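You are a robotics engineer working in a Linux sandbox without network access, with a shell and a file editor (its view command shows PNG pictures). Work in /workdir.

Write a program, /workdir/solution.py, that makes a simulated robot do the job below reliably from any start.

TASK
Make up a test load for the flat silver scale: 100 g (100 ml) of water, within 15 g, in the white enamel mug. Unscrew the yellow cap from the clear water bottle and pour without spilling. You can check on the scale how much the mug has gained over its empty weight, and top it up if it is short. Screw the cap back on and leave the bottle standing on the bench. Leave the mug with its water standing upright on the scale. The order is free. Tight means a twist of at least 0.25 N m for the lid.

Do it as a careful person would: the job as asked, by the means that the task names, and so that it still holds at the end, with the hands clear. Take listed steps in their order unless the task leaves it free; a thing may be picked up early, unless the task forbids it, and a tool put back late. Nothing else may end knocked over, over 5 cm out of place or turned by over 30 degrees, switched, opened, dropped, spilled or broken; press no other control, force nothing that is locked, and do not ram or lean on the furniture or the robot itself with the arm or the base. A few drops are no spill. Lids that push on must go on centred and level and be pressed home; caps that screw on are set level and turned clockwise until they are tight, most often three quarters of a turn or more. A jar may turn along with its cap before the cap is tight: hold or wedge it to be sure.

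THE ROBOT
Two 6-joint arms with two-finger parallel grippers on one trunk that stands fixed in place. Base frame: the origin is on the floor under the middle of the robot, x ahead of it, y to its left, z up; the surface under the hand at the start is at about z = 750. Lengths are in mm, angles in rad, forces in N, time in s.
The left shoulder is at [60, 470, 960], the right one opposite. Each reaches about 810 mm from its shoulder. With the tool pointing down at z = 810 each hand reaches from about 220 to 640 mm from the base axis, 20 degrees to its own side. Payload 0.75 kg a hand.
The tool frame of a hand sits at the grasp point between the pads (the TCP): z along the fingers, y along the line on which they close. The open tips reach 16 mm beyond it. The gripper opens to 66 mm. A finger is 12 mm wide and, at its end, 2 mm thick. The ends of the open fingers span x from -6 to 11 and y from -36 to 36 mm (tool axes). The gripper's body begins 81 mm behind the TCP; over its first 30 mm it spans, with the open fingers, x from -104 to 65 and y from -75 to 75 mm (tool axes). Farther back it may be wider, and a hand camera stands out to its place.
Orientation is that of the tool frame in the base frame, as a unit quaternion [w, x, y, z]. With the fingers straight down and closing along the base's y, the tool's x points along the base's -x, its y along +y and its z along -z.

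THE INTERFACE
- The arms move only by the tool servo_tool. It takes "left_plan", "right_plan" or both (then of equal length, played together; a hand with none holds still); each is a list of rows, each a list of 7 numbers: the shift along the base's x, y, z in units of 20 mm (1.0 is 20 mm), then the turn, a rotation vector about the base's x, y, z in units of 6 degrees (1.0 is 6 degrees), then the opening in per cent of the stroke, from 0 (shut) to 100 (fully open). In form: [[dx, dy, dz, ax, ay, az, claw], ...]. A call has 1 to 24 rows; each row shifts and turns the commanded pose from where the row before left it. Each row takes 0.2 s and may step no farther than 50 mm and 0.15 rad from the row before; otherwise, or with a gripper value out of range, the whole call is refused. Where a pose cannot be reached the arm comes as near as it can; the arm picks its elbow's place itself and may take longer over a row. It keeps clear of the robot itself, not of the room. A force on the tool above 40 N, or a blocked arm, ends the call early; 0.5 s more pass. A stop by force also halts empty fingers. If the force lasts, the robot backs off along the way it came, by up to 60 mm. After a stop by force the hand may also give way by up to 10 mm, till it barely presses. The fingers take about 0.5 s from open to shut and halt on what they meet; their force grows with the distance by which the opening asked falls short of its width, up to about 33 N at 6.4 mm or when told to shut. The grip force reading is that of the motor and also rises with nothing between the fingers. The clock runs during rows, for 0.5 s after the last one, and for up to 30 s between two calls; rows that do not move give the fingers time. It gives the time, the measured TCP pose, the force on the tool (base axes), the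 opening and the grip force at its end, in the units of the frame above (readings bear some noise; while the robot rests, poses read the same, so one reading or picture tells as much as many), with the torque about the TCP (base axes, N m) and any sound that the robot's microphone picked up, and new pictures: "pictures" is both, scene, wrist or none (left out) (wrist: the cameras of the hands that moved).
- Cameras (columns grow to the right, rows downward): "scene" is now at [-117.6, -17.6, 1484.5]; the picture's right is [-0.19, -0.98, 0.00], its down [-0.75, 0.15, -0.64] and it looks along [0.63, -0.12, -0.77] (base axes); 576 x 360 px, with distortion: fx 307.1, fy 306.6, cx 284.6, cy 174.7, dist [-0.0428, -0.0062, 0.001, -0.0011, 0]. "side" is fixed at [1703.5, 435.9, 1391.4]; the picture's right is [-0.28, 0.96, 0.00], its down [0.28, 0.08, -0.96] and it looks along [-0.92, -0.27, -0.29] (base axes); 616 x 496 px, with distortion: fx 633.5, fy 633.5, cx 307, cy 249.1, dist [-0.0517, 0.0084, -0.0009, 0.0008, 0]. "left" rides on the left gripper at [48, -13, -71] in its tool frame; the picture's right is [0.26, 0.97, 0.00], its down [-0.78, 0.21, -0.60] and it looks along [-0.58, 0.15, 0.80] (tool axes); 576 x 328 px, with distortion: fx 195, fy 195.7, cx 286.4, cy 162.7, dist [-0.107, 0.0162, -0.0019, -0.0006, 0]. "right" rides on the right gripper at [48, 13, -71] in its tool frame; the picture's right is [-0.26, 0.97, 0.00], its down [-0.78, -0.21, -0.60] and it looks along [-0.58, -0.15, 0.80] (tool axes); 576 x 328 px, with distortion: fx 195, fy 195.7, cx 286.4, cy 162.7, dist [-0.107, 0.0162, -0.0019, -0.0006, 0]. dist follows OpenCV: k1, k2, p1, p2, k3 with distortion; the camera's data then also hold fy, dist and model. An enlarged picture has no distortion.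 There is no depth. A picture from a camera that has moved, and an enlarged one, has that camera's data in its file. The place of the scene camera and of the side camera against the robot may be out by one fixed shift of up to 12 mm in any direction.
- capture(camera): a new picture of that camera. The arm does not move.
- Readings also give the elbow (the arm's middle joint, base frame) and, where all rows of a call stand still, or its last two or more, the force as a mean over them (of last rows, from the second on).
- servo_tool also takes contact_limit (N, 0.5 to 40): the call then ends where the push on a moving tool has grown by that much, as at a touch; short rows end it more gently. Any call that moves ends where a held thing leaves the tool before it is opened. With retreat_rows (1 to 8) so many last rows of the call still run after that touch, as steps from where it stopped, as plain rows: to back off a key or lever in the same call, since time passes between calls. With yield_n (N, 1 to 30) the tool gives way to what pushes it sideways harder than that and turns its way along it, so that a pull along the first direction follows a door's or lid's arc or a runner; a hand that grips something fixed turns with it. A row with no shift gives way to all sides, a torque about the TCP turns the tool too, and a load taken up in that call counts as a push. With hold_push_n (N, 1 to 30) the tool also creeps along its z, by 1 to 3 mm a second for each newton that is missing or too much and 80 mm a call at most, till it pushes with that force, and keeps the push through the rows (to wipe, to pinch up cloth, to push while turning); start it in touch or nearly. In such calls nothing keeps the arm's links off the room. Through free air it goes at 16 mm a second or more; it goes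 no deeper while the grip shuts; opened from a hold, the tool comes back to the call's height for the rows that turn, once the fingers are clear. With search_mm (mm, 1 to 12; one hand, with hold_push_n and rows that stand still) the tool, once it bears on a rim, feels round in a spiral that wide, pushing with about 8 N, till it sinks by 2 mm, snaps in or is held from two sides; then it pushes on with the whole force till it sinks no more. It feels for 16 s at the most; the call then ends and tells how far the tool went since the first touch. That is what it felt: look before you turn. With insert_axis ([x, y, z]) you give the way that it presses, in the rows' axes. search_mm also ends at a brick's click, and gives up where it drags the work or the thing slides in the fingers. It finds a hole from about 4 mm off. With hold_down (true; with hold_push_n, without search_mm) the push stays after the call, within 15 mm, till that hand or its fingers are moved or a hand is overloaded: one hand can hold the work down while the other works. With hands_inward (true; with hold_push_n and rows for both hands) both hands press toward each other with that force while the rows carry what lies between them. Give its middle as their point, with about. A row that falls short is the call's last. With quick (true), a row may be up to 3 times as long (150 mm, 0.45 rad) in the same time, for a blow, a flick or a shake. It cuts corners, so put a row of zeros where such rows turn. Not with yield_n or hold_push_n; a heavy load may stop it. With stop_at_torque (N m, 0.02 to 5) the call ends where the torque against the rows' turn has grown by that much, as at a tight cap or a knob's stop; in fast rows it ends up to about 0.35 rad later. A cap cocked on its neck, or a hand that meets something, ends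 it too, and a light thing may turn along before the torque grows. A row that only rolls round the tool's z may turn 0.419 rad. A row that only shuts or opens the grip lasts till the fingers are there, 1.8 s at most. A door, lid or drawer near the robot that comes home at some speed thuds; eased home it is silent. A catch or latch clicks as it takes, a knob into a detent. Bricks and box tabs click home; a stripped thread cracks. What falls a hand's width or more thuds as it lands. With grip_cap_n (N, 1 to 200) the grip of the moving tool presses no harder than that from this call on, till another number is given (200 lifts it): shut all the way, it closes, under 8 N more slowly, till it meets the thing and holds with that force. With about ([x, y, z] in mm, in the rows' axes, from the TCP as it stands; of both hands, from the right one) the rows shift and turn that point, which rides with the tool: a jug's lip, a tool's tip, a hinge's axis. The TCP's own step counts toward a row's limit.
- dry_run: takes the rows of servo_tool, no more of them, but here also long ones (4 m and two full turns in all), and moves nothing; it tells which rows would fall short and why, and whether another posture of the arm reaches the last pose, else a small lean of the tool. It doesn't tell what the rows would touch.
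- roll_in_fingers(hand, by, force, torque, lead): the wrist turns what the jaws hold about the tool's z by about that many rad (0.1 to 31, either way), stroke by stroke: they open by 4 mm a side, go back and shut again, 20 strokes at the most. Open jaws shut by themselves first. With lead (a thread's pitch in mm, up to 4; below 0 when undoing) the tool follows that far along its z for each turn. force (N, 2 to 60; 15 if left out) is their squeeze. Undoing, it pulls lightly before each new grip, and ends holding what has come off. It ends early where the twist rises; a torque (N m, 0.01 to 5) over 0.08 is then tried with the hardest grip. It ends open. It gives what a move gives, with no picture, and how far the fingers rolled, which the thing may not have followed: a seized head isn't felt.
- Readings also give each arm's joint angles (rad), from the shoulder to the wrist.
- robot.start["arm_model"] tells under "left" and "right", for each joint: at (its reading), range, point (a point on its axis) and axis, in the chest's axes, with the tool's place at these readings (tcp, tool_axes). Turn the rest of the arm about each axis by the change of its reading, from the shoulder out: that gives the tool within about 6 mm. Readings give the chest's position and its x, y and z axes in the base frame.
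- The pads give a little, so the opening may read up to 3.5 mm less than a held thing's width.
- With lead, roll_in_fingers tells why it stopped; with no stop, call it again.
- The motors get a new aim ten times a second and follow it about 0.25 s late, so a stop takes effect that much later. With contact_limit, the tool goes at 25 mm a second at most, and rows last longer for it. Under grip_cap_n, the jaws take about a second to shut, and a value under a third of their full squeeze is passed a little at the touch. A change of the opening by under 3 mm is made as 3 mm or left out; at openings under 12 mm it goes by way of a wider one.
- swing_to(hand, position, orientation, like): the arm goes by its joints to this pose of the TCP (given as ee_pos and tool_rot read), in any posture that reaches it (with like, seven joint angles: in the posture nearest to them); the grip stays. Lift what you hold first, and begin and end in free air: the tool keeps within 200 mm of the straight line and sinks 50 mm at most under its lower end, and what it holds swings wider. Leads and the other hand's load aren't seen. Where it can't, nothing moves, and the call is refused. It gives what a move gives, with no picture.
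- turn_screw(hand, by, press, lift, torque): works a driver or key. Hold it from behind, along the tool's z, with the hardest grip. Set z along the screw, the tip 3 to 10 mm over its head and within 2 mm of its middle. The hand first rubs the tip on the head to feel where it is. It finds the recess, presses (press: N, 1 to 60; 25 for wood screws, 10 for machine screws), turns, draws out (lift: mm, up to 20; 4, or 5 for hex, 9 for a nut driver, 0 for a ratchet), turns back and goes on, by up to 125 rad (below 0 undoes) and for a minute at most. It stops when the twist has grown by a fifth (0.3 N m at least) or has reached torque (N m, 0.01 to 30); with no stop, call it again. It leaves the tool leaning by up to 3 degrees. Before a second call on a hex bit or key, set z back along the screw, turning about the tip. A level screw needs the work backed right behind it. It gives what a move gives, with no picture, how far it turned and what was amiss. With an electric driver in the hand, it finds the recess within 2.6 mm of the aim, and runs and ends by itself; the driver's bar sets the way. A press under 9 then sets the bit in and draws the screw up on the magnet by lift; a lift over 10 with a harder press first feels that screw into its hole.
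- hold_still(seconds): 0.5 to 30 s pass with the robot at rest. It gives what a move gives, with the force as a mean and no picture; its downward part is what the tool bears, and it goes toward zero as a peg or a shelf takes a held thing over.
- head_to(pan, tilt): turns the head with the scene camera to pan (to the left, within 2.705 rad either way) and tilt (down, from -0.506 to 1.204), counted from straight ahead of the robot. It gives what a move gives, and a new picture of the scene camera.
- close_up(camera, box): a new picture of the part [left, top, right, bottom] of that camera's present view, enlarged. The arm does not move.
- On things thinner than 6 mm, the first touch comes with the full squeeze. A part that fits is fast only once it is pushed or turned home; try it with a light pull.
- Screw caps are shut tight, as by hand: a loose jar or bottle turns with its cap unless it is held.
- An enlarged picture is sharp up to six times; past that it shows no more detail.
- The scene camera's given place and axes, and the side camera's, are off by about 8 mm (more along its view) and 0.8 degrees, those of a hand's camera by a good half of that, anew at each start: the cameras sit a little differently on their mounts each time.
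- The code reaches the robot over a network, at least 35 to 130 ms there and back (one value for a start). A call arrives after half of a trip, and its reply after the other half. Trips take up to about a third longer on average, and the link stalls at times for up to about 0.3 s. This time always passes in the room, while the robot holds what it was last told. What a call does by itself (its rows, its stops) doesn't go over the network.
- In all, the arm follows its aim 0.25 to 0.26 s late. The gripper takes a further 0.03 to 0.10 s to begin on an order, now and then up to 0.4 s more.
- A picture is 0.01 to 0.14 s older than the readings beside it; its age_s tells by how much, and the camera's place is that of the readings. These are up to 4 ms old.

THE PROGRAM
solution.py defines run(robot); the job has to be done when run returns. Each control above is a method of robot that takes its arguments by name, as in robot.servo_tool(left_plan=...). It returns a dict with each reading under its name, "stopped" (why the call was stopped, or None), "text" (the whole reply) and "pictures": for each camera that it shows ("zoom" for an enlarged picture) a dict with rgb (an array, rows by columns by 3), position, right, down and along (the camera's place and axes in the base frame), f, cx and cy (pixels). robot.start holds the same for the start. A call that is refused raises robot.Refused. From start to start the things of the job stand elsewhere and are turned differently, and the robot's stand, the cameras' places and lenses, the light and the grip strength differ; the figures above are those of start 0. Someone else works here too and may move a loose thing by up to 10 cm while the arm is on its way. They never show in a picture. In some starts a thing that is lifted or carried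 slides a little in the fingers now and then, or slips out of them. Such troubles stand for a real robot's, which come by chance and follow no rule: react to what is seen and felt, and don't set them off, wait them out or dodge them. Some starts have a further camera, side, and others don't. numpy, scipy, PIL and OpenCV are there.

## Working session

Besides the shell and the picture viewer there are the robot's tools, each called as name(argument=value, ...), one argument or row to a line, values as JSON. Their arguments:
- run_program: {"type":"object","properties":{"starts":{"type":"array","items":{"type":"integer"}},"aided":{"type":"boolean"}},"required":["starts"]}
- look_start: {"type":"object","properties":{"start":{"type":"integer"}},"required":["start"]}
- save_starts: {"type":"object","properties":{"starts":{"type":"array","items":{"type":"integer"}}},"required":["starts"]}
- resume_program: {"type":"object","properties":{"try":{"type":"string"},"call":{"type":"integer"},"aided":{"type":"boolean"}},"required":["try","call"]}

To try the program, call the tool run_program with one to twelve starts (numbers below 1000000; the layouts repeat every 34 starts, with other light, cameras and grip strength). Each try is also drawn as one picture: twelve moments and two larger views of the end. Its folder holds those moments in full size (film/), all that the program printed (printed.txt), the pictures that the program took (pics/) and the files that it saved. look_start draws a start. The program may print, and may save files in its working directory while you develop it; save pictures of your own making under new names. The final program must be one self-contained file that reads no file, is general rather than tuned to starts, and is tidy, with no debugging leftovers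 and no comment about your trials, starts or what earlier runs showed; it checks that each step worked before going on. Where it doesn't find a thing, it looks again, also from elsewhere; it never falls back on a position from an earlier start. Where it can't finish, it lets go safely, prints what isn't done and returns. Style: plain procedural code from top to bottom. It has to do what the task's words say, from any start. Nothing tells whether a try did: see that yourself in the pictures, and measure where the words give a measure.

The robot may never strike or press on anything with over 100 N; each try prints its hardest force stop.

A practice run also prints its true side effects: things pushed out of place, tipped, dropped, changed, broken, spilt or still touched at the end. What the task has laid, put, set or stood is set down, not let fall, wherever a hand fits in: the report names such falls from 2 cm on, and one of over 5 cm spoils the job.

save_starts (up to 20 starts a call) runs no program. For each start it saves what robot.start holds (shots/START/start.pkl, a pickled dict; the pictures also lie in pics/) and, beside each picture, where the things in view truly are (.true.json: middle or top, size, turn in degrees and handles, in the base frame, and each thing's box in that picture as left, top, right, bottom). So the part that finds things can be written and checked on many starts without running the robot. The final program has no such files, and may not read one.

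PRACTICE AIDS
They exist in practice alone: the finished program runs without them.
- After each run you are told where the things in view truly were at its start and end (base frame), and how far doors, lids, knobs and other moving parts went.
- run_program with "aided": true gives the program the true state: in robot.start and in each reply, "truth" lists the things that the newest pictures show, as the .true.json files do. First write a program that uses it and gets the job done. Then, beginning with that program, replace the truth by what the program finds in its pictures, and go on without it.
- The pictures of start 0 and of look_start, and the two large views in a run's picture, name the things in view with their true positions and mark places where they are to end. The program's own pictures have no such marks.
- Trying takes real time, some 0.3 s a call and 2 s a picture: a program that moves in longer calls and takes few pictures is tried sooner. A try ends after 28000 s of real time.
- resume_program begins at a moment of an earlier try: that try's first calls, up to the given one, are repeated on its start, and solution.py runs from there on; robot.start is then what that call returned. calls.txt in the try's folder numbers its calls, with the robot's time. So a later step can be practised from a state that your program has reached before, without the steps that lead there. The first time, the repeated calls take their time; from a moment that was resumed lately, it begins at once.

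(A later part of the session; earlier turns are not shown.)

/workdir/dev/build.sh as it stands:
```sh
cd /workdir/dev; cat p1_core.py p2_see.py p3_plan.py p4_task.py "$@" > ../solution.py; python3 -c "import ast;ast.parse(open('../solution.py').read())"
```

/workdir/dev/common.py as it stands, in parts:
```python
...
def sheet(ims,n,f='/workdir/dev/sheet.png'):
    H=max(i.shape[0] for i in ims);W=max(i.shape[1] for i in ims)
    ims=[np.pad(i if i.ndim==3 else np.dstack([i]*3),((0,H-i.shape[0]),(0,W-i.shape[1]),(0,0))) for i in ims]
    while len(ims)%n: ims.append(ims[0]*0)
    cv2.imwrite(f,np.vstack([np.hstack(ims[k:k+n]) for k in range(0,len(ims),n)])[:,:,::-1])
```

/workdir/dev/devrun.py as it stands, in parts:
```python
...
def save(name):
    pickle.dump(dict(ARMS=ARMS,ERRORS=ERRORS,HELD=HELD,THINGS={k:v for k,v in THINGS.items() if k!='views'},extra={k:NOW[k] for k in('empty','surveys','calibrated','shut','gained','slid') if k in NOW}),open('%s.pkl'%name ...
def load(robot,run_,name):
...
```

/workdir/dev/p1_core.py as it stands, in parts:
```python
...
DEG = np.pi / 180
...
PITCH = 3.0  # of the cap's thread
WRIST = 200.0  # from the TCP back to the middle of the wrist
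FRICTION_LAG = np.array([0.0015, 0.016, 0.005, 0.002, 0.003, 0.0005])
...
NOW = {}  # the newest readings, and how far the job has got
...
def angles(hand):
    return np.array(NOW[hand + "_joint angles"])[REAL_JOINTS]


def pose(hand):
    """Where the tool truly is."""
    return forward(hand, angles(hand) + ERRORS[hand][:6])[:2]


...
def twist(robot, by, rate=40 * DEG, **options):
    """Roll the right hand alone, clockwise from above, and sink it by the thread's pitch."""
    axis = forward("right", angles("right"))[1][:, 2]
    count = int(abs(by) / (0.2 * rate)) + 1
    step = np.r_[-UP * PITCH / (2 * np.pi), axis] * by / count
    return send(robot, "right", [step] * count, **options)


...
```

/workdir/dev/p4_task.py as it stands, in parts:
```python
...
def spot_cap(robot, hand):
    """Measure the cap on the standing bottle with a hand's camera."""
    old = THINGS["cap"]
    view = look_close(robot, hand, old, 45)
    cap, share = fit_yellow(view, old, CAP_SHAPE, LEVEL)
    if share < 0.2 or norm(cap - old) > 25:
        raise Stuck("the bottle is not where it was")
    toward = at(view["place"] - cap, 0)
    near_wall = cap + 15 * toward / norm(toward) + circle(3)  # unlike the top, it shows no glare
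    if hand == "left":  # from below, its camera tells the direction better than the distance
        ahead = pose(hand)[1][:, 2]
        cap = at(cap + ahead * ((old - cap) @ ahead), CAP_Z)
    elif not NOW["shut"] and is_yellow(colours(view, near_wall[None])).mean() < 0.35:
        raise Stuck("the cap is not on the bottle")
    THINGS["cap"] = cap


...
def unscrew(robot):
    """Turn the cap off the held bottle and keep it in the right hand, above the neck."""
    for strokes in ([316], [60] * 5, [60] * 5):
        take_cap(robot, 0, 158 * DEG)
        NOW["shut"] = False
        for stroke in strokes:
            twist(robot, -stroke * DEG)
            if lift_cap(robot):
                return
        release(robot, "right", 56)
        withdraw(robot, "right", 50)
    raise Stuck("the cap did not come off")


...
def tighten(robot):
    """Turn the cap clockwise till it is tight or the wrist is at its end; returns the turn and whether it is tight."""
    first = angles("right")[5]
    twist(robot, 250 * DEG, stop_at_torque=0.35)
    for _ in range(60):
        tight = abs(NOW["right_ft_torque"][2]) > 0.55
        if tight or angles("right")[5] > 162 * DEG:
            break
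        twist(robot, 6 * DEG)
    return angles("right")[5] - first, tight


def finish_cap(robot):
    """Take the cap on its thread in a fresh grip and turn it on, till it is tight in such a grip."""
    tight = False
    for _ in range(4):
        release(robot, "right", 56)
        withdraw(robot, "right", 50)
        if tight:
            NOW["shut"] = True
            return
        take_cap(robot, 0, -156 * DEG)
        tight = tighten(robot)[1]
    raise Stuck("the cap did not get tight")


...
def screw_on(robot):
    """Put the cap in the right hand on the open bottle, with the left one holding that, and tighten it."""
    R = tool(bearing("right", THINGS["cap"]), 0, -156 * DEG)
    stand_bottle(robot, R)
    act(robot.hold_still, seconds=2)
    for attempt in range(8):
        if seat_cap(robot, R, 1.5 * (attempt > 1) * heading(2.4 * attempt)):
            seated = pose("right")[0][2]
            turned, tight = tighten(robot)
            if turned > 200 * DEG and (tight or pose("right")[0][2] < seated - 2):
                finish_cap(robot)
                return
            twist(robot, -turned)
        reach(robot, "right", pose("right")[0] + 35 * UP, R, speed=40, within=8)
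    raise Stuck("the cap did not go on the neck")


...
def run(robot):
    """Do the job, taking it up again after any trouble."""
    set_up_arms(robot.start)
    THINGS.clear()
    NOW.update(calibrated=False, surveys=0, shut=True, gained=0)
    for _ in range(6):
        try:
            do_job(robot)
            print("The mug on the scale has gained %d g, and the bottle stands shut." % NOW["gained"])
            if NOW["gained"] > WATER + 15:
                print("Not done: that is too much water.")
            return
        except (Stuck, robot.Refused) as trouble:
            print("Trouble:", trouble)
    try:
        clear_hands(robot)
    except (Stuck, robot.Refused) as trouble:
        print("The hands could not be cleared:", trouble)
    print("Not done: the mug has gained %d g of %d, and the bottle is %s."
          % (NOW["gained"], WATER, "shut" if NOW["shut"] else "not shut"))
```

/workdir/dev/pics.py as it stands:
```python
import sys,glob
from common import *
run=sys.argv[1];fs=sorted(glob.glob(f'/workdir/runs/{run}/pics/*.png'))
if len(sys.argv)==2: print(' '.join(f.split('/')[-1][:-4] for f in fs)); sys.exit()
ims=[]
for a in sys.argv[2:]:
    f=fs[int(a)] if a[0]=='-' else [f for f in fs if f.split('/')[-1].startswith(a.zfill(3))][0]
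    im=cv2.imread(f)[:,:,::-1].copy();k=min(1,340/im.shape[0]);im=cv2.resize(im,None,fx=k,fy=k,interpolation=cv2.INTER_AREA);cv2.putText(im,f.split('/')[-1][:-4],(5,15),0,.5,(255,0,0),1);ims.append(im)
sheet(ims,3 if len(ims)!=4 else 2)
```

```bash
cd /workdir/dev; mkdir -p old/v2; cp p1_core.py p2_see.py p3_plan.py p4_task.py old/v2/; python3 - <<'E'
def sub(f,a,b):
    s=open(f).read();assert s.count(a)==1,(f,a,s.count(a));open(f,'w').write(s.replace(a,b))
sub('p4_task.py','''    """Turn the cap clockwise till it is tight or the wrist is at its end; returns the turn and whether it is tight."""
    first = angles("right")[5]
    twist(robot, 250 * DEG, stop_at_torque=0.35)
    for _ in range(60):
        tight = abs(NOW["right_ft_torque"][2]) > 0.55
        if tight or angles("right")[5] > 162 * DEG:
            break
        twist(robot, 6 * DEG)
    return angles("right")[5] - first, tight
''','''    """Turn the cap clockwise in small steps till it is tight or the wrist is at its end; says whether it is tight."""
    for _ in range(60):
        twist(robot, 6 * DEG)
        if NOW["right_ft_torque"][2] > TIGHT:
            return True
        if angles("right")[5] > 162 * DEG:
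            break
    return False
''')
sub('p4_task.py','tight = tighten(robot)[1]','tight = tighten(robot)')
sub('p4_task.py','''            seated = pose("right")[0][2]
            turned, tight = tighten(robot)
''','''            seated, first = pose("right")[0][2], angles("right")[5]
            twist(robot, 250 * DEG, stop_at_torque=0.35)
            tight = tighten(robot)
            turned = angles("right")[5] - first
''')
sub('p1_core.py','''WRIST = 200.0''','''TIGHT = 0.55  # N m as read, which leaves room for the wrist's friction
WRIST = 200.0''')
sub('p4_task.py','elif not NOW["shut"] and is_yellow','elif NOW["opened"] and is_yellow')
sub('p4_task.py','''        NOW["shut"] = False
''','''        NOW.update(opened=True, shut=False)
''')
sub('p4_task.py','surveys=0, shut=True','surveys=0, opened=False, shut=True')
sub('devrun.py',"'calibrated','shut'","'calibrated','opened','shut'")
E
sh build.sh; cp ../solution.py final_v3.py; sed -n '/^def set_down/,/^def move_mug/p;/^def tighten/,/^def shut_bottle/p' ../solution.py
```

```text
def set_down(robot, hand, p, R, above=22):
    """Lower what a hand holds till it stands, with the tool at about this pose; feel for it from so far above."""
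    if pose(hand)[0][2] > p[2] + above:
        reach(robot, hand, p + above * UP, R, speed=70, within=6)
    stalls = 0
    for _ in range(17 + above // 3):
        before = pose(hand)[0][2]
        move(robot, hand, at(p, before - 4), R, speed=25)
        after = pose(hand)[0][2]
        stalls = stalls + 1 if before - after < 1.5 else 0
        if stalls >= (2 if after < p[2] + 8 else 4):
            return
    raise Stuck("the %s hand found nothing to set its load on" % hand)


def release(robot, hand, opening):
    HELD.pop(hand, None)
    grip(robot, hand, opening)


def put_back(robot, hand):
    """Set what a hand holds down where it was taken, and open the hand."""
    if hand in HELD and norm(pose(hand)[0] - HELD[hand]["rest"][0]) > 15:
        p, R = HELD[hand]["rest"]
        may_hang = HELD[hand]["name"] == "bottle"  # it can slide down as far as its neck
        if norm((pose(hand)[0] - p)[:2]) > 20:
            lift_over(robot, hand, (p, R), CARRY_Z if may_hang else max(pose(hand)[0][2], p[2] + 22))
        set_down(robot, hand, p, R, 115 if may_hang else 22)
    release(robot, hand, 66)


def withdraw(robot, hand, by):
    """Draw a hand back along its fingers."""
    reach(robot, hand, *backed(pose(hand), by), speed=70, within=8)


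def carry(robot, hand, leave, lift):
    """Lift what a hand holds, take it over and set it down."""
    lift_over(robot, hand, leave, max(pose(hand)[0][2], leave[0][2]) + lift)
    set_down(robot, hand, *leave)


def move_mug(robot, hand, take, leave):
def tighten(robot):
    """Turn the cap clockwise in small steps till it is tight or the wrist is at its end; says whether it is tight."""
    for _ in range(60):
        twist(robot, 6 * DEG)
        if NOW["right_ft_torque"][2] > TIGHT:
            return True
        if angles("right")[5] > 162 * DEG:
            break
    return False


def finish_cap(robot):
    """Take the cap on its thread in a fresh grip and turn it on, till it is tight in such a grip."""
    tight = False
    for _ in range(4):
        release(robot, "right", 56)
        withdraw(robot, "right", 50)
        if tight:
            NOW["shut"] = True
            return
        take_cap(robot, 0, -156 * DEG)
        tight = tighten(robot)
    raise Stuck("the cap did not get tight")


def stand_bottle(robot, R):
    """Let the open bottle stand freely, see where it is with the right hand turned to R, and hold it there."""
    put_back(robot, "left")
    if pose("left")[0][2] > GRIP_Z + 25:  # the bottle has slipped down through the fingers
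        withdraw(robot, "left", 65)
        reach(robot, "left", at(pose("left")[0], GRIP_Z), pose("left")[1], speed=70, within=5)
    travel(robot, "right", *over_neck(R))
    spot_ring(robot, R)
    hold = backed((at(THINGS["cap"], GRIP_Z), pose("left")[1]), GRIP_AHEAD)
    if norm(pose("left")[0] - hold[0]) > 40:
        reach(robot, "left", *backed(hold, 55), speed=40, within=1.5)
    reach(robot, "left", *hold, speed=30, within=2)
    take_hold(robot, "left", "bottle", 50, 64)


def screw_on(robot):
    """Put the cap in the right hand on the open bottle, with the left one holding that, and tighten it."""
    R = tool(bearing("right", THINGS["cap"]), 0, -156 * DEG)
    stand_bottle(robot, R)
    act(robot.hold_still, seconds=2)
    for attempt in range(8):
        if seat_cap(robot, R, 1.5 * (attempt > 1) * heading(2.4 * attempt)):
            seated, first = pose("right")[0][2], angles("right")[5]
            twist(robot, 250 * DEG, stop_at_torque=0.35)
            tight = tighten(robot)
            turned = angles("right")[5] - first
            if turned > 200 * DEG and (tight or pose("right")[0][2] < seated - 2):
                finish_cap(robot)
                return
            twist(robot, -turned)
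        reach(robot, "right", pose("right")[0] + 35 * UP, R, speed=40, within=8)
    raise Stuck("the cap did not go on the neck")


def shut_bottle(robot):
```

run_program(
  starts=[1070,2071,3072,4073,5074,6075,7076,8077,9078,10079,11080,12081],
)

```text
start 1070: the program ran to its end; ended at 396 s after 351 calls; force stops 0; side effects: none; picture: runs/041_start1070/film.png
truly, at the start (base frame, mm): water bottle middle [352.0, -324.0, 856.0], turned -68.0 degrees; enamel mug middle [507.0, -154.0, 790.0], turned -164.0 degrees; fruit scale pan top [448.0, 56.0, 768.0], turned -90.0 degrees; lid middle [352.0, -324.0, 960.0], turned -68.0 degrees
truly, at the end (base frame, mm): water bottle middle [316.0, -100.0, 856.0], turned -38.0 degrees; enamel mug middle [449.0, 56.0, 808.0], turned -151.0 degrees; fruit scale pan top [448.0, 56.0, 768.0], turned -90.0 degrees; lid middle [316.0, -100.0, 960.0], turned 6.0 degrees
truly, parts that move: fruit scale tare button slides from 0 (shut) to 2 (open) mm: -0 at the start, -0 to -0 on the way, -0 at the end
The mug on the scale has gained 100 g, and the bottle stands shut.

start 2071: the program ran to its end; ended at 415 s after 338 calls; force stops 0; side effects: none; picture: runs/041_start2071/film.png
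truly, at the start (base frame, mm): water bottle middle [239.0, -126.0, 856.0], turned -101.0 degrees; enamel mug middle [419.0, 46.0, 790.0], turned -104.0 degrees; fruit scale pan top [365.0, 300.0, 768.0], turned -90.0 degrees; lid middle [239.0, -126.0, 960.0], turned -101.0 degrees; fruit scale tare button middle [261.0, 245.0, 769.0], slid to -0.0 (shut 0.0, open 2.0); fruit scale middle [347.0, 300.0, 759.0], turned -90.0 degrees
truly, at the end (base frame, mm): water bottle middle [318.0, -88.0, 856.0], turned -110.0 degrees; enamel mug middle [367.0, 287.0, 808.0], turned -82.0 degrees; fruit scale pan top [365.0, 300.0, 768.0], turned -90.0 degrees; lid middle [318.0, -88.0, 960.0], turned -65.0 degrees; fruit scale middle [347.0, 300.0, 759.0], turned -90.0 degrees; fruit scale tare button middle [261.0, 245.0, 769.0], slid to -0.0 (shut 0.0, open 2.0)
truly, parts that move: fruit scale tare button slides from 0 (shut) to 2 (open) mm: -0 at the start, -0 to -0 on the way, -0 at the end
The mug on the scale has gained 101 g, and the bottle stands shut.

start 3072: the program ran to its end; ended at 380 s after 321 calls; force stops 0; side effects: none; picture: runs/041_start3072/film.png
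truly, at the start (base frame, mm): water bottle middle [384.0, -381.0, 856.0], turned 66.0 degrees; enamel mug middle [360.0, -95.0, 790.0], turned -98.0 degrees; fruit scale pan top [448.0, 125.0, 768.0], turned -90.0 degrees; lid middle [384.0, -381.0, 960.0], turned 66.0 degrees; fruit scale middle [430.0, 125.0, 759.0], turned -90.0 degrees
truly, at the end (base frame, mm): water bottle middle [323.0, -102.0, 856.0], turned 118.0 degrees; enamel mug middle [458.0, 116.0, 808.0], turned -80.0 degrees; fruit scale pan top [448.0, 125.0, 768.0], turned -90.0 degrees; lid middle [323.0, -102.0, 960.0], turned 171.0 degrees; fruit scale middle [430.0, 125.0, 759.0], turned -90.0 degrees; fruit scale tare button middle [344.0, 70.0, 769.0], slid to -0.0 (shut 0.0, open 2.0)
truly, parts that move: fruit scale tare button slides from 0 (shut) to 2 (open) mm: -0 at the start, -0 to -0 on the way, -0 at the end
The mug on the scale has gained 98 g, and the bottle stands shut.

start 4073: the program ran to its end; ended at 422 s after 346 calls; force stops 0; side effects: none; picture: runs/041_start4073/film.png
truly, at the start (base frame, mm): water bottle middle [455.0, -187.0, 856.0], turned -169.0 degrees; enamel mug middle [596.0, 162.0, 790.0], turned -100.0 degrees; fruit scale pan top [498.0, 329.0, 768.0], turned -90.0 degrees; lid middle [455.0, -187.0, 960.0], turned -169.0 degrees; fruit scale tare button middle [394.0, 274.0, 769.0], slid to -0.0 (shut 0.0, open 2.0)
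truly, at the end (base frame, mm): water bottle middle [320.0, -93.0, 856.0], turned -150.0 degrees; enamel mug middle [500.0, 317.0, 808.0], turned -92.0 degrees; fruit scale pan top [498.0, 329.0, 768.0], turned -90.0 degrees; lid middle [320.0, -93.0, 960.0], turned -111.0 degrees; fruit scale tare button middle [394.0, 274.0, 769.0], slid to -0.0 (shut 0.0, open 2.0); fruit scale middle [480.0, 329.0, 759.0], turned -90.0 degrees
truly, parts that move: fruit scale tare button slides from 0 (shut) to 2 (open) mm: -0 at the start, -0 to -0 on the way, -0 at the end
The mug on the scale has gained 97 g, and the bottle stands shut.

start 5074: the program ran to its end; ended at 659 s after 559 calls; force stops 0; side effects: none; picture: runs/041_start5074/film.png
truly, at the start (base frame, mm): water bottle middle [493.0, -256.0, 856.0], turned 105.0 degrees; enamel mug middle [534.0, 77.0, 790.0], turned -153.0 degrees; fruit scale pan top [448.0, 256.0, 768.0], turned -90.0 degrees; lid middle [493.0, -256.0, 960.0], turned 105.0 degrees; fruit scale tare button middle [344.0, 201.0, 769.0], slid to -0.0 (shut 0.0, open 2.0); fruit scale middle [430.0, 256.0, 759.0], turned -90.0 degrees
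truly, at the end (base frame, mm): water bottle middle [329.0, -103.0, 856.0], turned 178.0 degrees; enamel mug middle [440.0, 250.0, 808.0], turned -141.0 degrees; fruit scale pan top [448.0, 256.0, 768.0], turned -90.0 degrees; lid middle [329.0, -103.0, 960.0], turned -109.0 degrees; fruit scale middle [430.0, 256.0, 759.0], turned -90.0 degrees; fruit scale tare button middle [344.0, 201.0, 769.0], slid to -0.0 (shut 0.0, open 2.0)
truly, parts that move: fruit scale tare button slides from 0 (shut) to 2 (open) mm: -0 at the start, -0 to -0 on the way, -0 at the end
Trouble: the bottle slid in the left hand
The mug on the scale has gained 99 g, and the bottle stands shut.

start 6075: the program ran to its end; ended at 455 s after 344 calls; force stops 0; side effects: none; picture: runs/041_start6075/film.png
truly, at the start (base frame, mm): water bottle middle [315.0, -101.0, 856.0], turned -110.0 degrees; enamel mug middle [580.0, 30.0, 790.0], turned 148.0 degrees; fruit scale pan top [448.0, 253.0, 768.0], turned -90.0 degrees; lid middle [315.0, -101.0, 960.0], turned -110.0 degrees; fruit scale tare button middle [344.0, 198.0, 769.0], slid to -0.0 (shut 0.0, open 2.0); fruit scale middle [430.0, 253.0, 759.0], turned -90.0 degrees
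truly, at the end (base frame, mm): water bottle middle [316.0, -100.0, 856.0], turned -95.0 degrees; enamel mug middle [438.0, 263.0, 808.0], turned 160.0 degrees; fruit scale pan top [448.0, 253.0, 768.0], turned -90.0 degrees; lid middle [316.0, -100.0, 960.0], turned -51.0 degrees; fruit scale middle [430.0, 253.0, 759.0], turned -90.0 degrees; fruit scale tare button middle [344.0, 198.0, 769.0], slid to -0.0 (shut 0.0, open 2.0)
truly, parts that move: fruit scale tare button slides from 0 (shut) to 2 (open) mm: -0 at the start, -0 to -0 on the way, -0 at the end
Trouble: the mug is not where it was
The mug on the scale has gained 105 g, and the bottle stands shut.

start 7076: the program ran to its end; ended at 429 s after 354 calls; force stops 0; side effects: none; picture: runs/041_start7076/film.png
truly, at the start (base frame, mm): water bottle middle [475.0, -374.0, 856.0], turned 91.0 degrees; enamel mug middle [284.0, -148.0, 790.0], turned 168.0 degrees; fruit scale pan top [398.0, 69.0, 768.0], turned -90.0 degrees; lid middle [475.0, -374.0, 960.0], turned 91.0 degrees
truly, at the end (base frame, mm): water bottle middle [337.0, -147.0, 856.0], turned 130.0 degrees; enamel mug middle [403.0, 67.0, 808.0], turned -178.0 degrees; fruit scale pan top [398.0, 69.0, 768.0], turned -90.0 degrees; lid middle [337.0, -147.0, 960.0], turned -169.0 degrees; foam sleeve middle [645.0, -387.0, 758.0], its own corners [[588.0, -348.0, 757.0], [579.0, -405.0, 761.0], [702.0, -426.0, 758.0], [711.0, -368.0, 759.0]], 100% lying open
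truly, parts that move: fruit scale tare button slides from 0 (shut) to 2 (open) mm: -0 at the start, -0 to -0 on the way, -0 at the end
The mug on the scale has gained 96 g, and the bottle stands shut.

start 8077: the program ran to its end; ended at 458 s after 377 calls; force stops 0; side effects: spilled 39 ml or g; something was spilt; picture: runs/041_start8077/film.png
truly, at the start (base frame, mm): water bottle middle [482.0, -305.0, 856.0], turned -78.0 degrees; enamel mug middle [396.0, -100.0, 790.0], turned -21.0 degrees; fruit scale pan top [448.0, 147.0, 768.0], turned -90.0 degrees; lid middle [482.0, -305.0, 960.0], turned -78.0 degrees
truly, at the end (base frame, mm): water bottle middle [294.0, -100.0, 856.0], turned -39.0 degrees; enamel mug middle [459.0, 146.0, 808.0], turned 8.0 degrees; fruit scale pan top [448.0, 147.0, 768.0], turned -90.0 degrees; lid middle [294.0, -100.0, 960.0], turned -7.0 degrees; fruit scale middle [430.0, 147.0, 759.0], turned -90.0 degrees; fruit scale tare button middle [344.0, 92.0, 769.0], slid to -0.0 (shut 0.0, open 2.0)
truly, parts that move: fruit scale tare button slides from 0 (shut) to 2 (open) mm: -0 at the start, -0 to -0 on the way, -0 at the end
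The mug on the scale has gained 94 g, and the bottle stands shut.

start 9078: the program ran to its end; ended at 414 s after 362 calls; force stops 0; side effects: none; picture: runs/041_start9078/film.png
truly, at the start (base frame, mm): water bottle middle [396.0, -175.0, 856.0], turned -65.0 degrees; enamel mug middle [335.0, -19.0, 790.0], turned 63.0 degrees; fruit scale pan top [401.0, 250.0, 768.0], turned -90.0 degrees; lid middle [396.0, -175.0, 960.0], turned -65.0 degrees; fruit scale tare button middle [297.0, 195.0, 769.0], slid to -0.0 (shut 0.0, open 2.0); fruit scale middle [383.0, 250.0, 759.0], turned -90.0 degrees
truly, at the end (base frame, mm): water bottle middle [315.0, -98.0, 856.0], turned -52.0 degrees; enamel mug middle [398.0, 261.0, 808.0], turned 93.0 degrees; fruit scale pan top [401.0, 250.0, 768.0], turned -90.0 degrees; lid middle [315.0, -98.0, 960.0], turned -9.0 degrees; fruit scale middle [383.0, 250.0, 759.0], turned -90.0 degrees; fruit scale tare button middle [297.0, 195.0, 769.0], slid to -0.0 (shut 0.0, open 2.0)
truly, parts that move: fruit scale tare button slides from 0 (shut) to 2 (open) mm: -0 at the start, -0 to -0 on the way, -0 at the end
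The mug on the scale has gained 104 g, and the bottle stands shut.

start 10079: the program ran to its end; ended at 414 s after 334 calls; force stops 0; side effects: none; picture: runs/041_start10079/film.png
truly, at the start (base frame, mm): water bottle middle [318.0, -37.0, 856.0], turned -68.0 degrees; enamel mug middle [495.0, 41.0, 790.0], turned 12.0 degrees; fruit scale pan top [396.0, 250.0, 768.0], turned -90.0 degrees; lid middle [318.0, -37.0, 960.0], turned -68.0 degrees; fruit scale tare button middle [292.0, 195.0, 769.0], slid to -0.0 (shut 0.0, open 2.0); fruit scale middle [378.0, 250.0, 759.0], turned -90.0 degrees
truly, at the end (base frame, mm): water bottle middle [308.0, -100.0, 856.0], turned -68.0 degrees; enamel mug middle [410.0, 252.0, 808.0], turned 21.0 degrees; fruit scale pan top [396.0, 250.0, 768.0], turned -90.0 degrees; lid middle [308.0, -100.0, 960.0], turned -32.0 degrees; fruit scale middle [378.0, 250.0, 759.0], turned -90.0 degrees; fruit scale tare button middle [292.0, 195.0, 769.0], slid to -0.0 (shut 0.0, open 2.0)
truly, parts that move: fruit scale tare button slides from 0 (shut) to 2 (open) mm: -0 at the start, -0 to -0 on the way, -0 at the end
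The mug on the scale has gained 95 g, and the bottle stands shut.

start 11080: the program ran to its end; ended at 943 s after 668 calls; force stops 0; side effects: none; picture: runs/041_start11080/film.png
truly, at the start (base frame, mm): water bottle middle [507.0, -166.0, 856.0], turned -129.0 degrees; enamel mug middle [561.0, 2.0, 790.0], turned -18.0 degrees; fruit scale pan top [448.0, 244.0, 768.0], turned -90.0 degrees; lid middle [507.0, -166.0, 960.0], turned -129.0 degrees; fruit scale tare button middle [344.0, 189.0, 769.0], slid to -0.0 (shut 0.0, open 2.0); fruit scale middle [430.0, 244.0, 759.0], turned -90.0 degrees
truly, at the end (base frame, mm): water bottle middle [311.0, -89.0, 856.0], turned -89.0 degrees; enamel mug middle [465.0, 243.0, 808.0], turned -13.0 degrees; fruit scale pan top [448.0, 244.0, 768.0], turned -90.0 degrees; lid middle [311.0, -89.0, 960.0], turned 45.0 degrees; fruit scale middle [430.0, 244.0, 759.0], turned -90.0 degrees; fruit scale tare button middle [344.0, 189.0, 769.0], slid to -0.0 (shut 0.0, open 2.0)
truly, parts that move: fruit scale tare button slides from 0 (shut) to 2 (open) mm: -0 at the start, -0 to -0 on the way, -0 at the end
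Trouble: the mug is not where it was
Trouble: the bottle slid in the left hand
Trouble: the bottle slipped out of the left hand
The mug on the scale has gained 107 g, and the bottle stands shut.

start 12081: the program ran to its end; ended at 445 s after 384 calls; force stops 0; side effects: none; picture: runs/041_start12081/film.png
truly, at the start (base frame, mm): water bottle middle [333.0, -173.0, 856.0], turned 157.0 degrees; enamel mug middle [594.0, -63.0, 790.0], turned 114.0 degrees; fruit scale pan top [497.0, 200.0, 768.0], turned -90.0 degrees; lid middle [333.0, -173.0, 960.0], turned 157.0 degrees; fruit scale tare button middle [393.0, 145.0, 769.0], slid to -0.0 (shut 0.0, open 2.0); fruit scale middle [479.0, 200.0, 759.0], turned -90.0 degrees
truly, at the end (base frame, mm): water bottle middle [316.0, -99.0, 856.0], turned 175.0 degrees; enamel mug middle [484.0, 205.0, 808.0], turned 164.0 degrees; fruit scale pan top [497.0, 200.0, 768.0], turned -90.0 degrees; lid middle [316.0, -99.0, 960.0], turned -136.0 degrees; fruit scale middle [479.0, 200.0, 759.0], turned -90.0 degrees; fruit scale tare button middle [393.0, 145.0, 769.0], slid to -0.0 (shut 0.0, open 2.0)
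truly, parts that move: fruit scale tare button slides from 0 (shut) to 2 (open) mm: -0 at the start, -0 to -0 on the way, -0 at the end
The mug on the scale has gained 99 g, and the bottle stands shut.
```

View /workdir/runs/041_start8077/film.png

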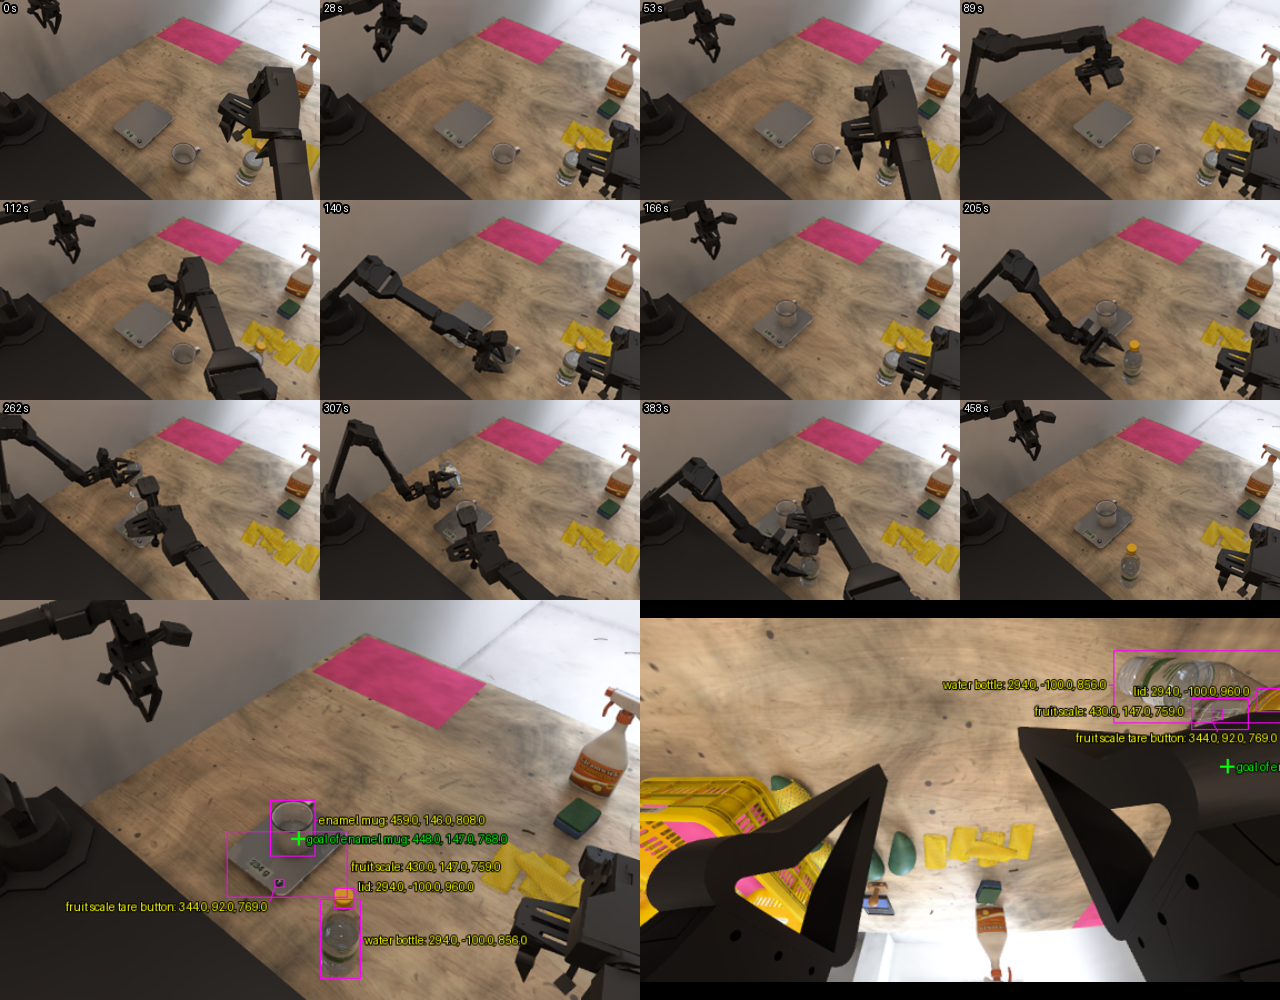

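```bash
cd /workdir/dev; python3 pics.py 041_start8077 | tr ' ' '\n' | tail -n +20 | tr '\n' ' '; grep -n "close_up\|capture" ../runs/041_start8077/calls.txt | awk '{print $1,$2,$4}' | sed 's/^[0-9]*://' | tail -n +18 | tr '\n' ';'
```

```text
050_left 052_left 055_left 057_left 061_left 063_left 066_left 069_right 072_right 074_right 077_right 081_right 083_right 086_right 088_scene 093_left 095_left 117_left 123_zoom 126_zoom 149_zoom 154_zoom 157_zoom 159_zoom 174_zoom 176_zoom 197_right 198_scene 200_zoom 202_zoom 205_zoom 206_zoom 208_zoom 210_zoom 211_zoom 213_zoom 215_zoom 216_zoom 218_zoom 221_zoom 222_zoom 224_zoom 226_zoom 228_zoom 230_zoom 231_zoom 233_zoom 235_zoom 237_zoom 239_zoom 240_zoom 242_zoom 244_zoom 246_zoom 248_zoom 249_zoom 251_zoom 253_zoom 256_zoom 258_zoom 259_zoom 261_zoom 263_zoom 265_zoom 267_zoom 268_zoom 270_zoom 272_zoom 274_zoom 276_zoom 278_zoom 280_zoom 282_zoom 284_zoom 286_zoom 288_zoom 290_zoom 293_zoom 295_zoom 297_zoom 299_zoom 301_zoom 303_zoom 305_zoom 307_zoom 345_zoom 347_zoom 356_zoom 357_zoom 385_zoom 387_zoom 408_zoom 412_zoom 414_zoom 45 81.8 capture;47 83.7 capture;50 90.2 capture;52 92.7 capture;54 95.4 capture;57 99.0 capture;59 101.3 capture;61 104.5 capture;63 106.8 capture;66 113.4 capture;68 115.7 capture;70 118.4 capture;72 120.5 capture;76 137.1 capture;78 138.4 capture;97 161.1 capture;102 168.9 close_up;105 170.8 close_up;126 192.2 close_up;130 200.9 close_up;133 204.3 close_up;135 205.4 close_up;148 220.8 close_up;150 221.9 close_up;168 261.8 capture;169 261.9 capture;171 263.6 close_up;173 265.5 close_up;176 269.5 close_up;177 269.6 close_up;179 270.8 close_up;181 271.7 close_up;182 271.8 close_up;184 272.9 close_up;186 273.9 close_up;187 274.0 close_up;189 275.1 close_up;191 276.2 close_up;192 276.3 close_up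;194 277.4 close_up;196 278.4 close_up;198 279.3 close_up;200 280.2 close_up;201 280.4 close_up;203 281.3 close_up;205 282.3 close_up;207 283.2 close_up;209 284.1 close_up;210 284.2 close_up;212 285.2 close_up;214 286.1 close_up;216 287.1 close_up;218 288.0 close_up;219 288.1 close_up;221 289.1 close_up;223 290.0 close_up;225 290.9 close_up;227 291.9 close_up;228 292.0 close_up;230 293.0 close_up;232 293.9 close_up;234 294.8 close_up;236 295.8 close_up;237 295.9 close_up;239 296.8 close_up;241 297.8 close_up;243 298.7 close_up;245 299.6 close_up;247 300.5 close_up;249 301.4 close_up;251 302.3 close_up;253 303.2 close_up;255 304.1 close_up;257 305.0 close_up;259 305.9 close_up;261 306.9 close_up;263 307.8 close_up;265 308.7 close_up;267 309.6 close_up;269 310.5 close_up;271 311.4 close_up;273 312.5 close_up;275 314.5 close_up;310 364.2 close_up;312 365.3 close_up;321 376.6 close_up;322 376.8 close_up;348 414.7 close_up;350 415.9 close_up;370 446.6 close_up;373 450.8 close_up;375 452.7 close_up;
```

```bash
cd /workdir/dev; python3 - <<'E'
import glob,cv2,numpy as np
from common import *
ims=[]
for f in sorted(glob.glob('../runs/041_start8077/pics/*zoom.png')):
    n=int(f.split('/')[-1][:3])
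    if not 200<=n<=307: continue
    im=cv2.imread(f)[:,:,::-1];im=cv2.resize(np.ascontiguousarray(im[::-1,::-1]),(228,130),interpolation=cv2.INTER_AREA)
    cv2.putText(im,str(n),(5,20),0,.6,(255,0,0),2);ims.append(im)
sheet(ims,8)
E
cp sheet.png sheet2.png; python3 pics.py 041_start8077 197 198 205 221 239 267
```

```text
(no output)
```

View /workdir/dev/sheet2.png

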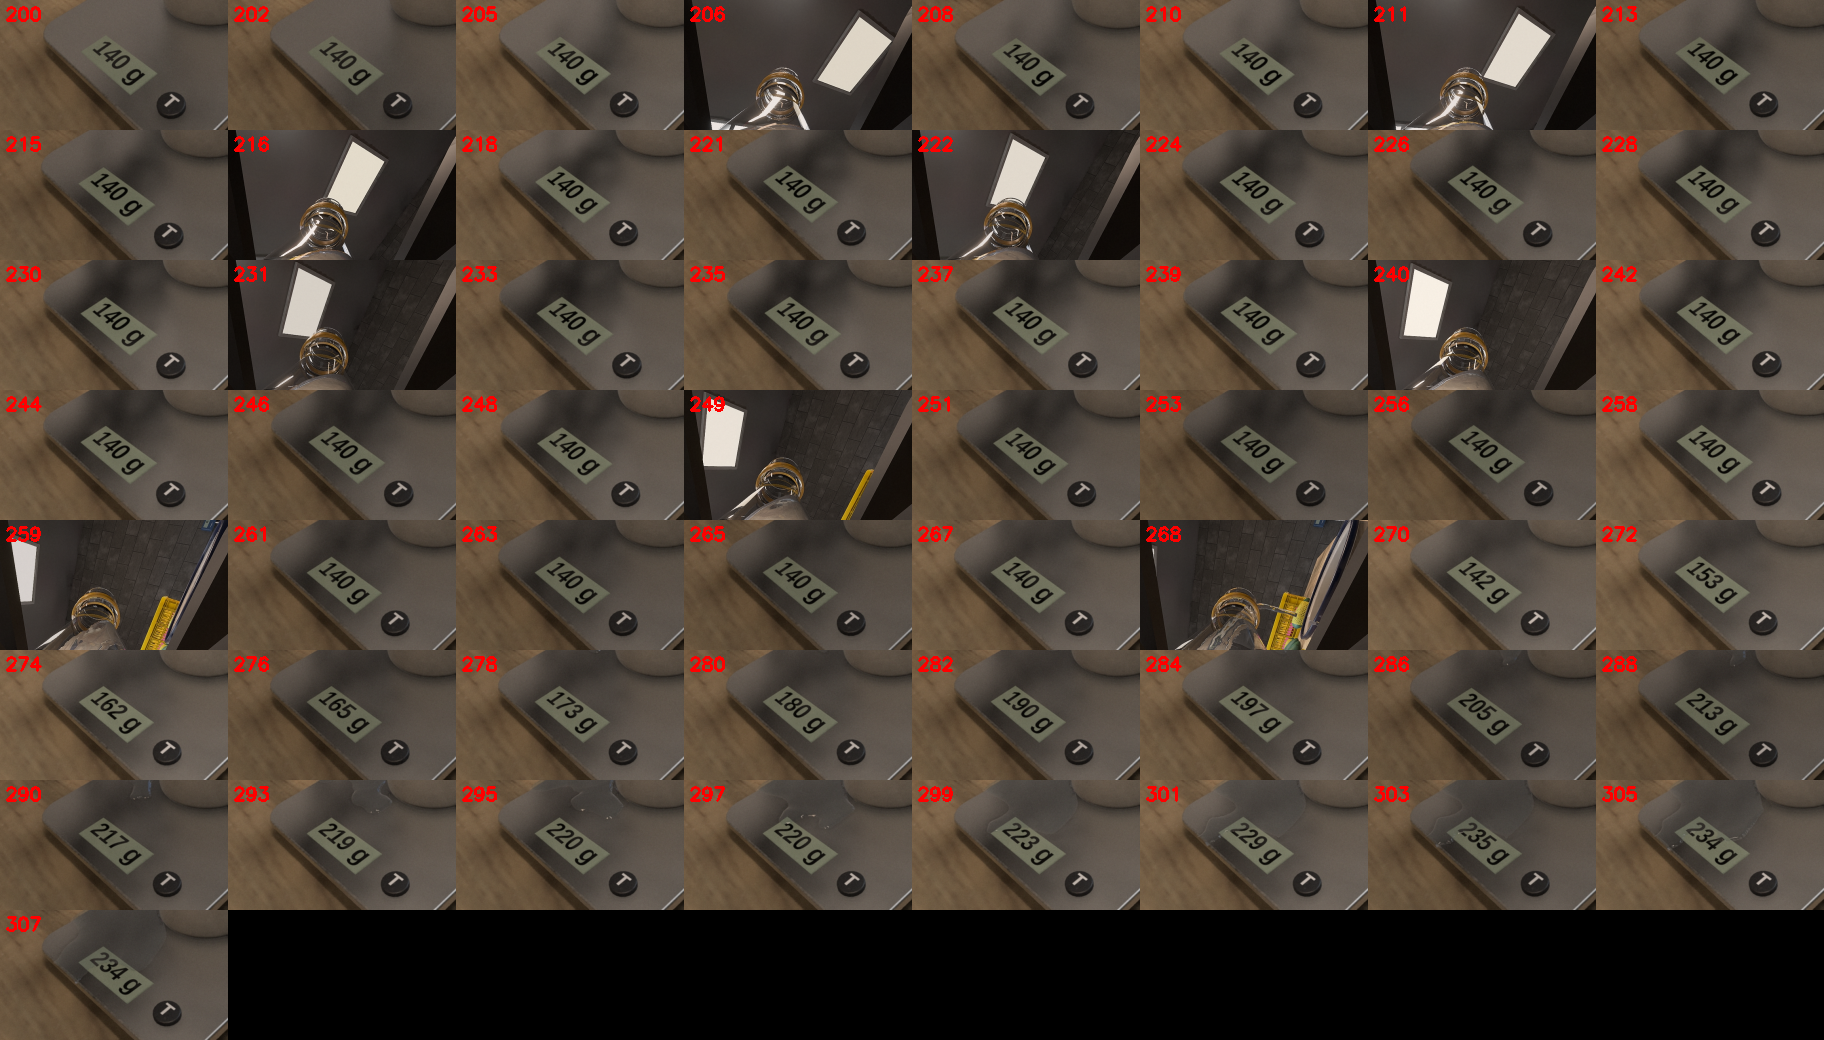

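View /workdir/dev/sheet.png

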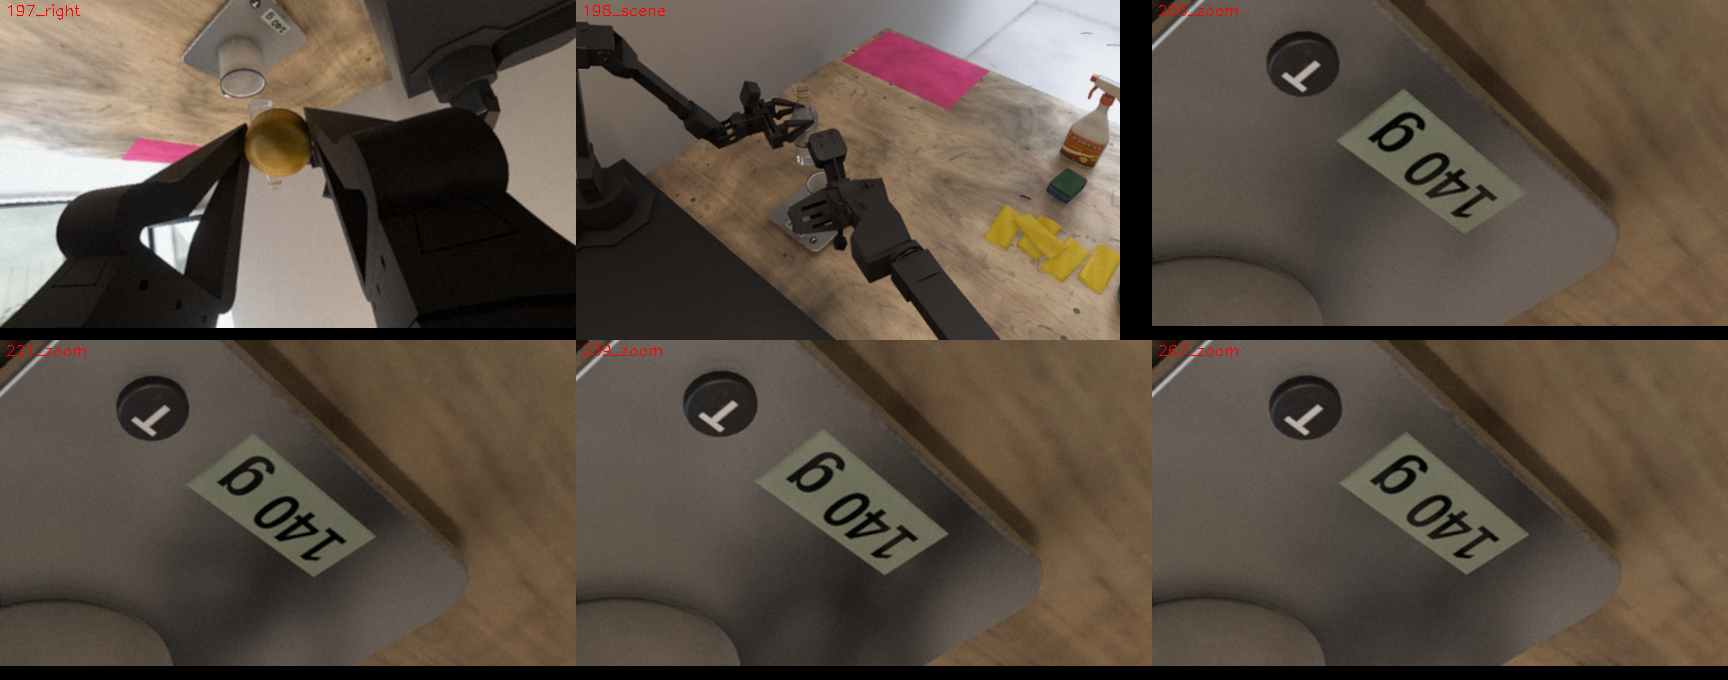

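```bash
cd /workdir/dev; cat > ../solution.py <<'E'
import numpy as np, pickle
def run(robot):
    print({k:v for k,v in robot.start.items() if k.startswith('left')})
    out={}
    for c in ('scene','left','right'):
        r=robot.capture(camera=c);out[c]=r
        for t in r.get('truth',[]):
            if t['name'] in ('water bottle','enamel mug'): print(c,t)
    pickle.dump(out,open('probe.pkl','wb'))
E
```

```text
(no output)
```

resume_program(
  try="041_start8077",
  call=257,
  aided=true,
)

```text
start 8077: the program ran to its end; ended at 305 s after 3 calls; force stops 0; side effects: bottle tipped; spilled 33 ml or g; bottle is still touched; bottle/cap is still touched; something was spilt; picture: runs/042_start8077/film.png
truly, at the start (base frame, mm): water bottle middle [482.0, -305.0, 856.0], turned -78.0 degrees; enamel mug middle [396.0, -100.0, 790.0], turned -21.0 degrees; fruit scale pan top [448.0, 147.0, 768.0], turned -90.0 degrees; lid middle [482.0, -305.0, 960.0], turned -78.0 degrees
truly, at the end (base frame, mm): water bottle middle [513.0, 288.0, 888.0], turned -21.0 degrees; enamel mug middle [459.0, 146.0, 808.0], turned 8.0 degrees; fruit scale pan top [448.0, 147.0, 768.0], turned -90.0 degrees; lid middle [259.0, -23.0, 956.0], turned 127.0 degrees; fruit scale middle [430.0, 147.0, 759.0], turned -90.0 degrees; fruit scale tare button middle [344.0, 92.0, 769.0], slid to -0.0 (shut 0.0, open 2.0)
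truly, parts that move: fruit scale tare button slides from 0 (shut) to 2 (open) mm: -0 at the start, -0 to -0 on the way, -0 at the end
{'left_ee_pos': [486.0, 244.9, 891.2], 'left_tool_rot': [0.617, 0.599, 0.378, 0.343], 'left_wrist_force': [2.3, -1.6, -1.6], 'left_ft_torque': [-0.39, -0.25, -0.04], 'left_grip_width': 58.2, 'left_grip_force': 29.7, 'left_joint angles': [0.478, 0.559, 0.0, 2.339, -0.021, -1.321, -1.51], 'left_elbow': [245.9, 373.9, 1182.9]}
scene {'name': 'water bottle', 'centre': [513.0, 288.0, 889.0], 'size': [64.0, 64.0, 213.0], 'yaw': -21.0, 'tilt': 84, 'foot_top_z': [833.0, 944.0]}
scene {'name': 'enamel mug', 'centre': [459.0, 146.0, 808.0], 'size': [118.0, 86.0, 80.0], 'yaw': 8.0, 'tilt': 0, 'foot_top_z': [768.0, 848.0], 'handles': [[515.0, 154.0, 819.0]]}
left {'name': 'water bottle', 'centre': [513.0, 288.0, 888.0], 'size': [64.0, 64.0, 213.0], 'yaw': -21.0, 'tilt': 84, 'foot_top_z': [833.0, 944.0]}
left {'name': 'enamel mug', 'centre': [459.0, 146.0, 808.0], 'size': [118.0, 86.0, 80.0], 'yaw': 8.0, 'tilt': 0, 'foot_top_z': [768.0, 848.0], 'handles': [[515.0, 154.0, 819.0]]}
right {'name': 'water bottle', 'centre': [513.0, 288.0, 888.0], 'size': [64.0, 64.0, 213.0], 'yaw': -21.0, 'tilt': 84, 'foot_top_z': [833.0, 944.0]}
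right {'name': 'enamel mug', 'centre': [459.0, 146.0, 808.0], 'size': [118.0, 86.0, 80.0], 'yaw': 8.0, 'tilt': 0, 'foot_top_z': [768.0, 848.0], 'handles': [[515.0, 154.0, 819.0]]}
```

```bash
cd /workdir/dev; python3 pics.py 042_start8077 -3 -2 -1; python3 - <<'E'
import numpy as np
from scipy.spatial.transform import Rotation as Ro
q=[0.617, 0.599, 0.378, 0.343];R=Ro.from_quat(q[1:]+q[:1]).as_matrix();p=np.array([486.0, 244.9, 891.2])
print(R.round(2));b=np.array([513,288,888.5]);mug=np.array([447,144.3,846])
print('bottle in hand (as read)',R.T@(b-p))
print('mug from tcp',R.T@(mug-p))
E
ls ../runs/042_start8077/film
```

```text
[[ 0.48  0.03  0.88]
 [ 0.88  0.05 -0.48]
 [-0.06  1.   -0.  ]]
bottle in hand (as read) [50.84079086  0.13383242  3.01596973]
mug from tcp [-104.30287003  -51.02412305   14.20739843]
00_0s.png
01_21s.png
02_40s.png
03_76s.png
04_95s.png
05_112s.png
06_140s.png
07_166s.png
08_195s.png
09_232s.png
10_276s.png
11_305s.png
```

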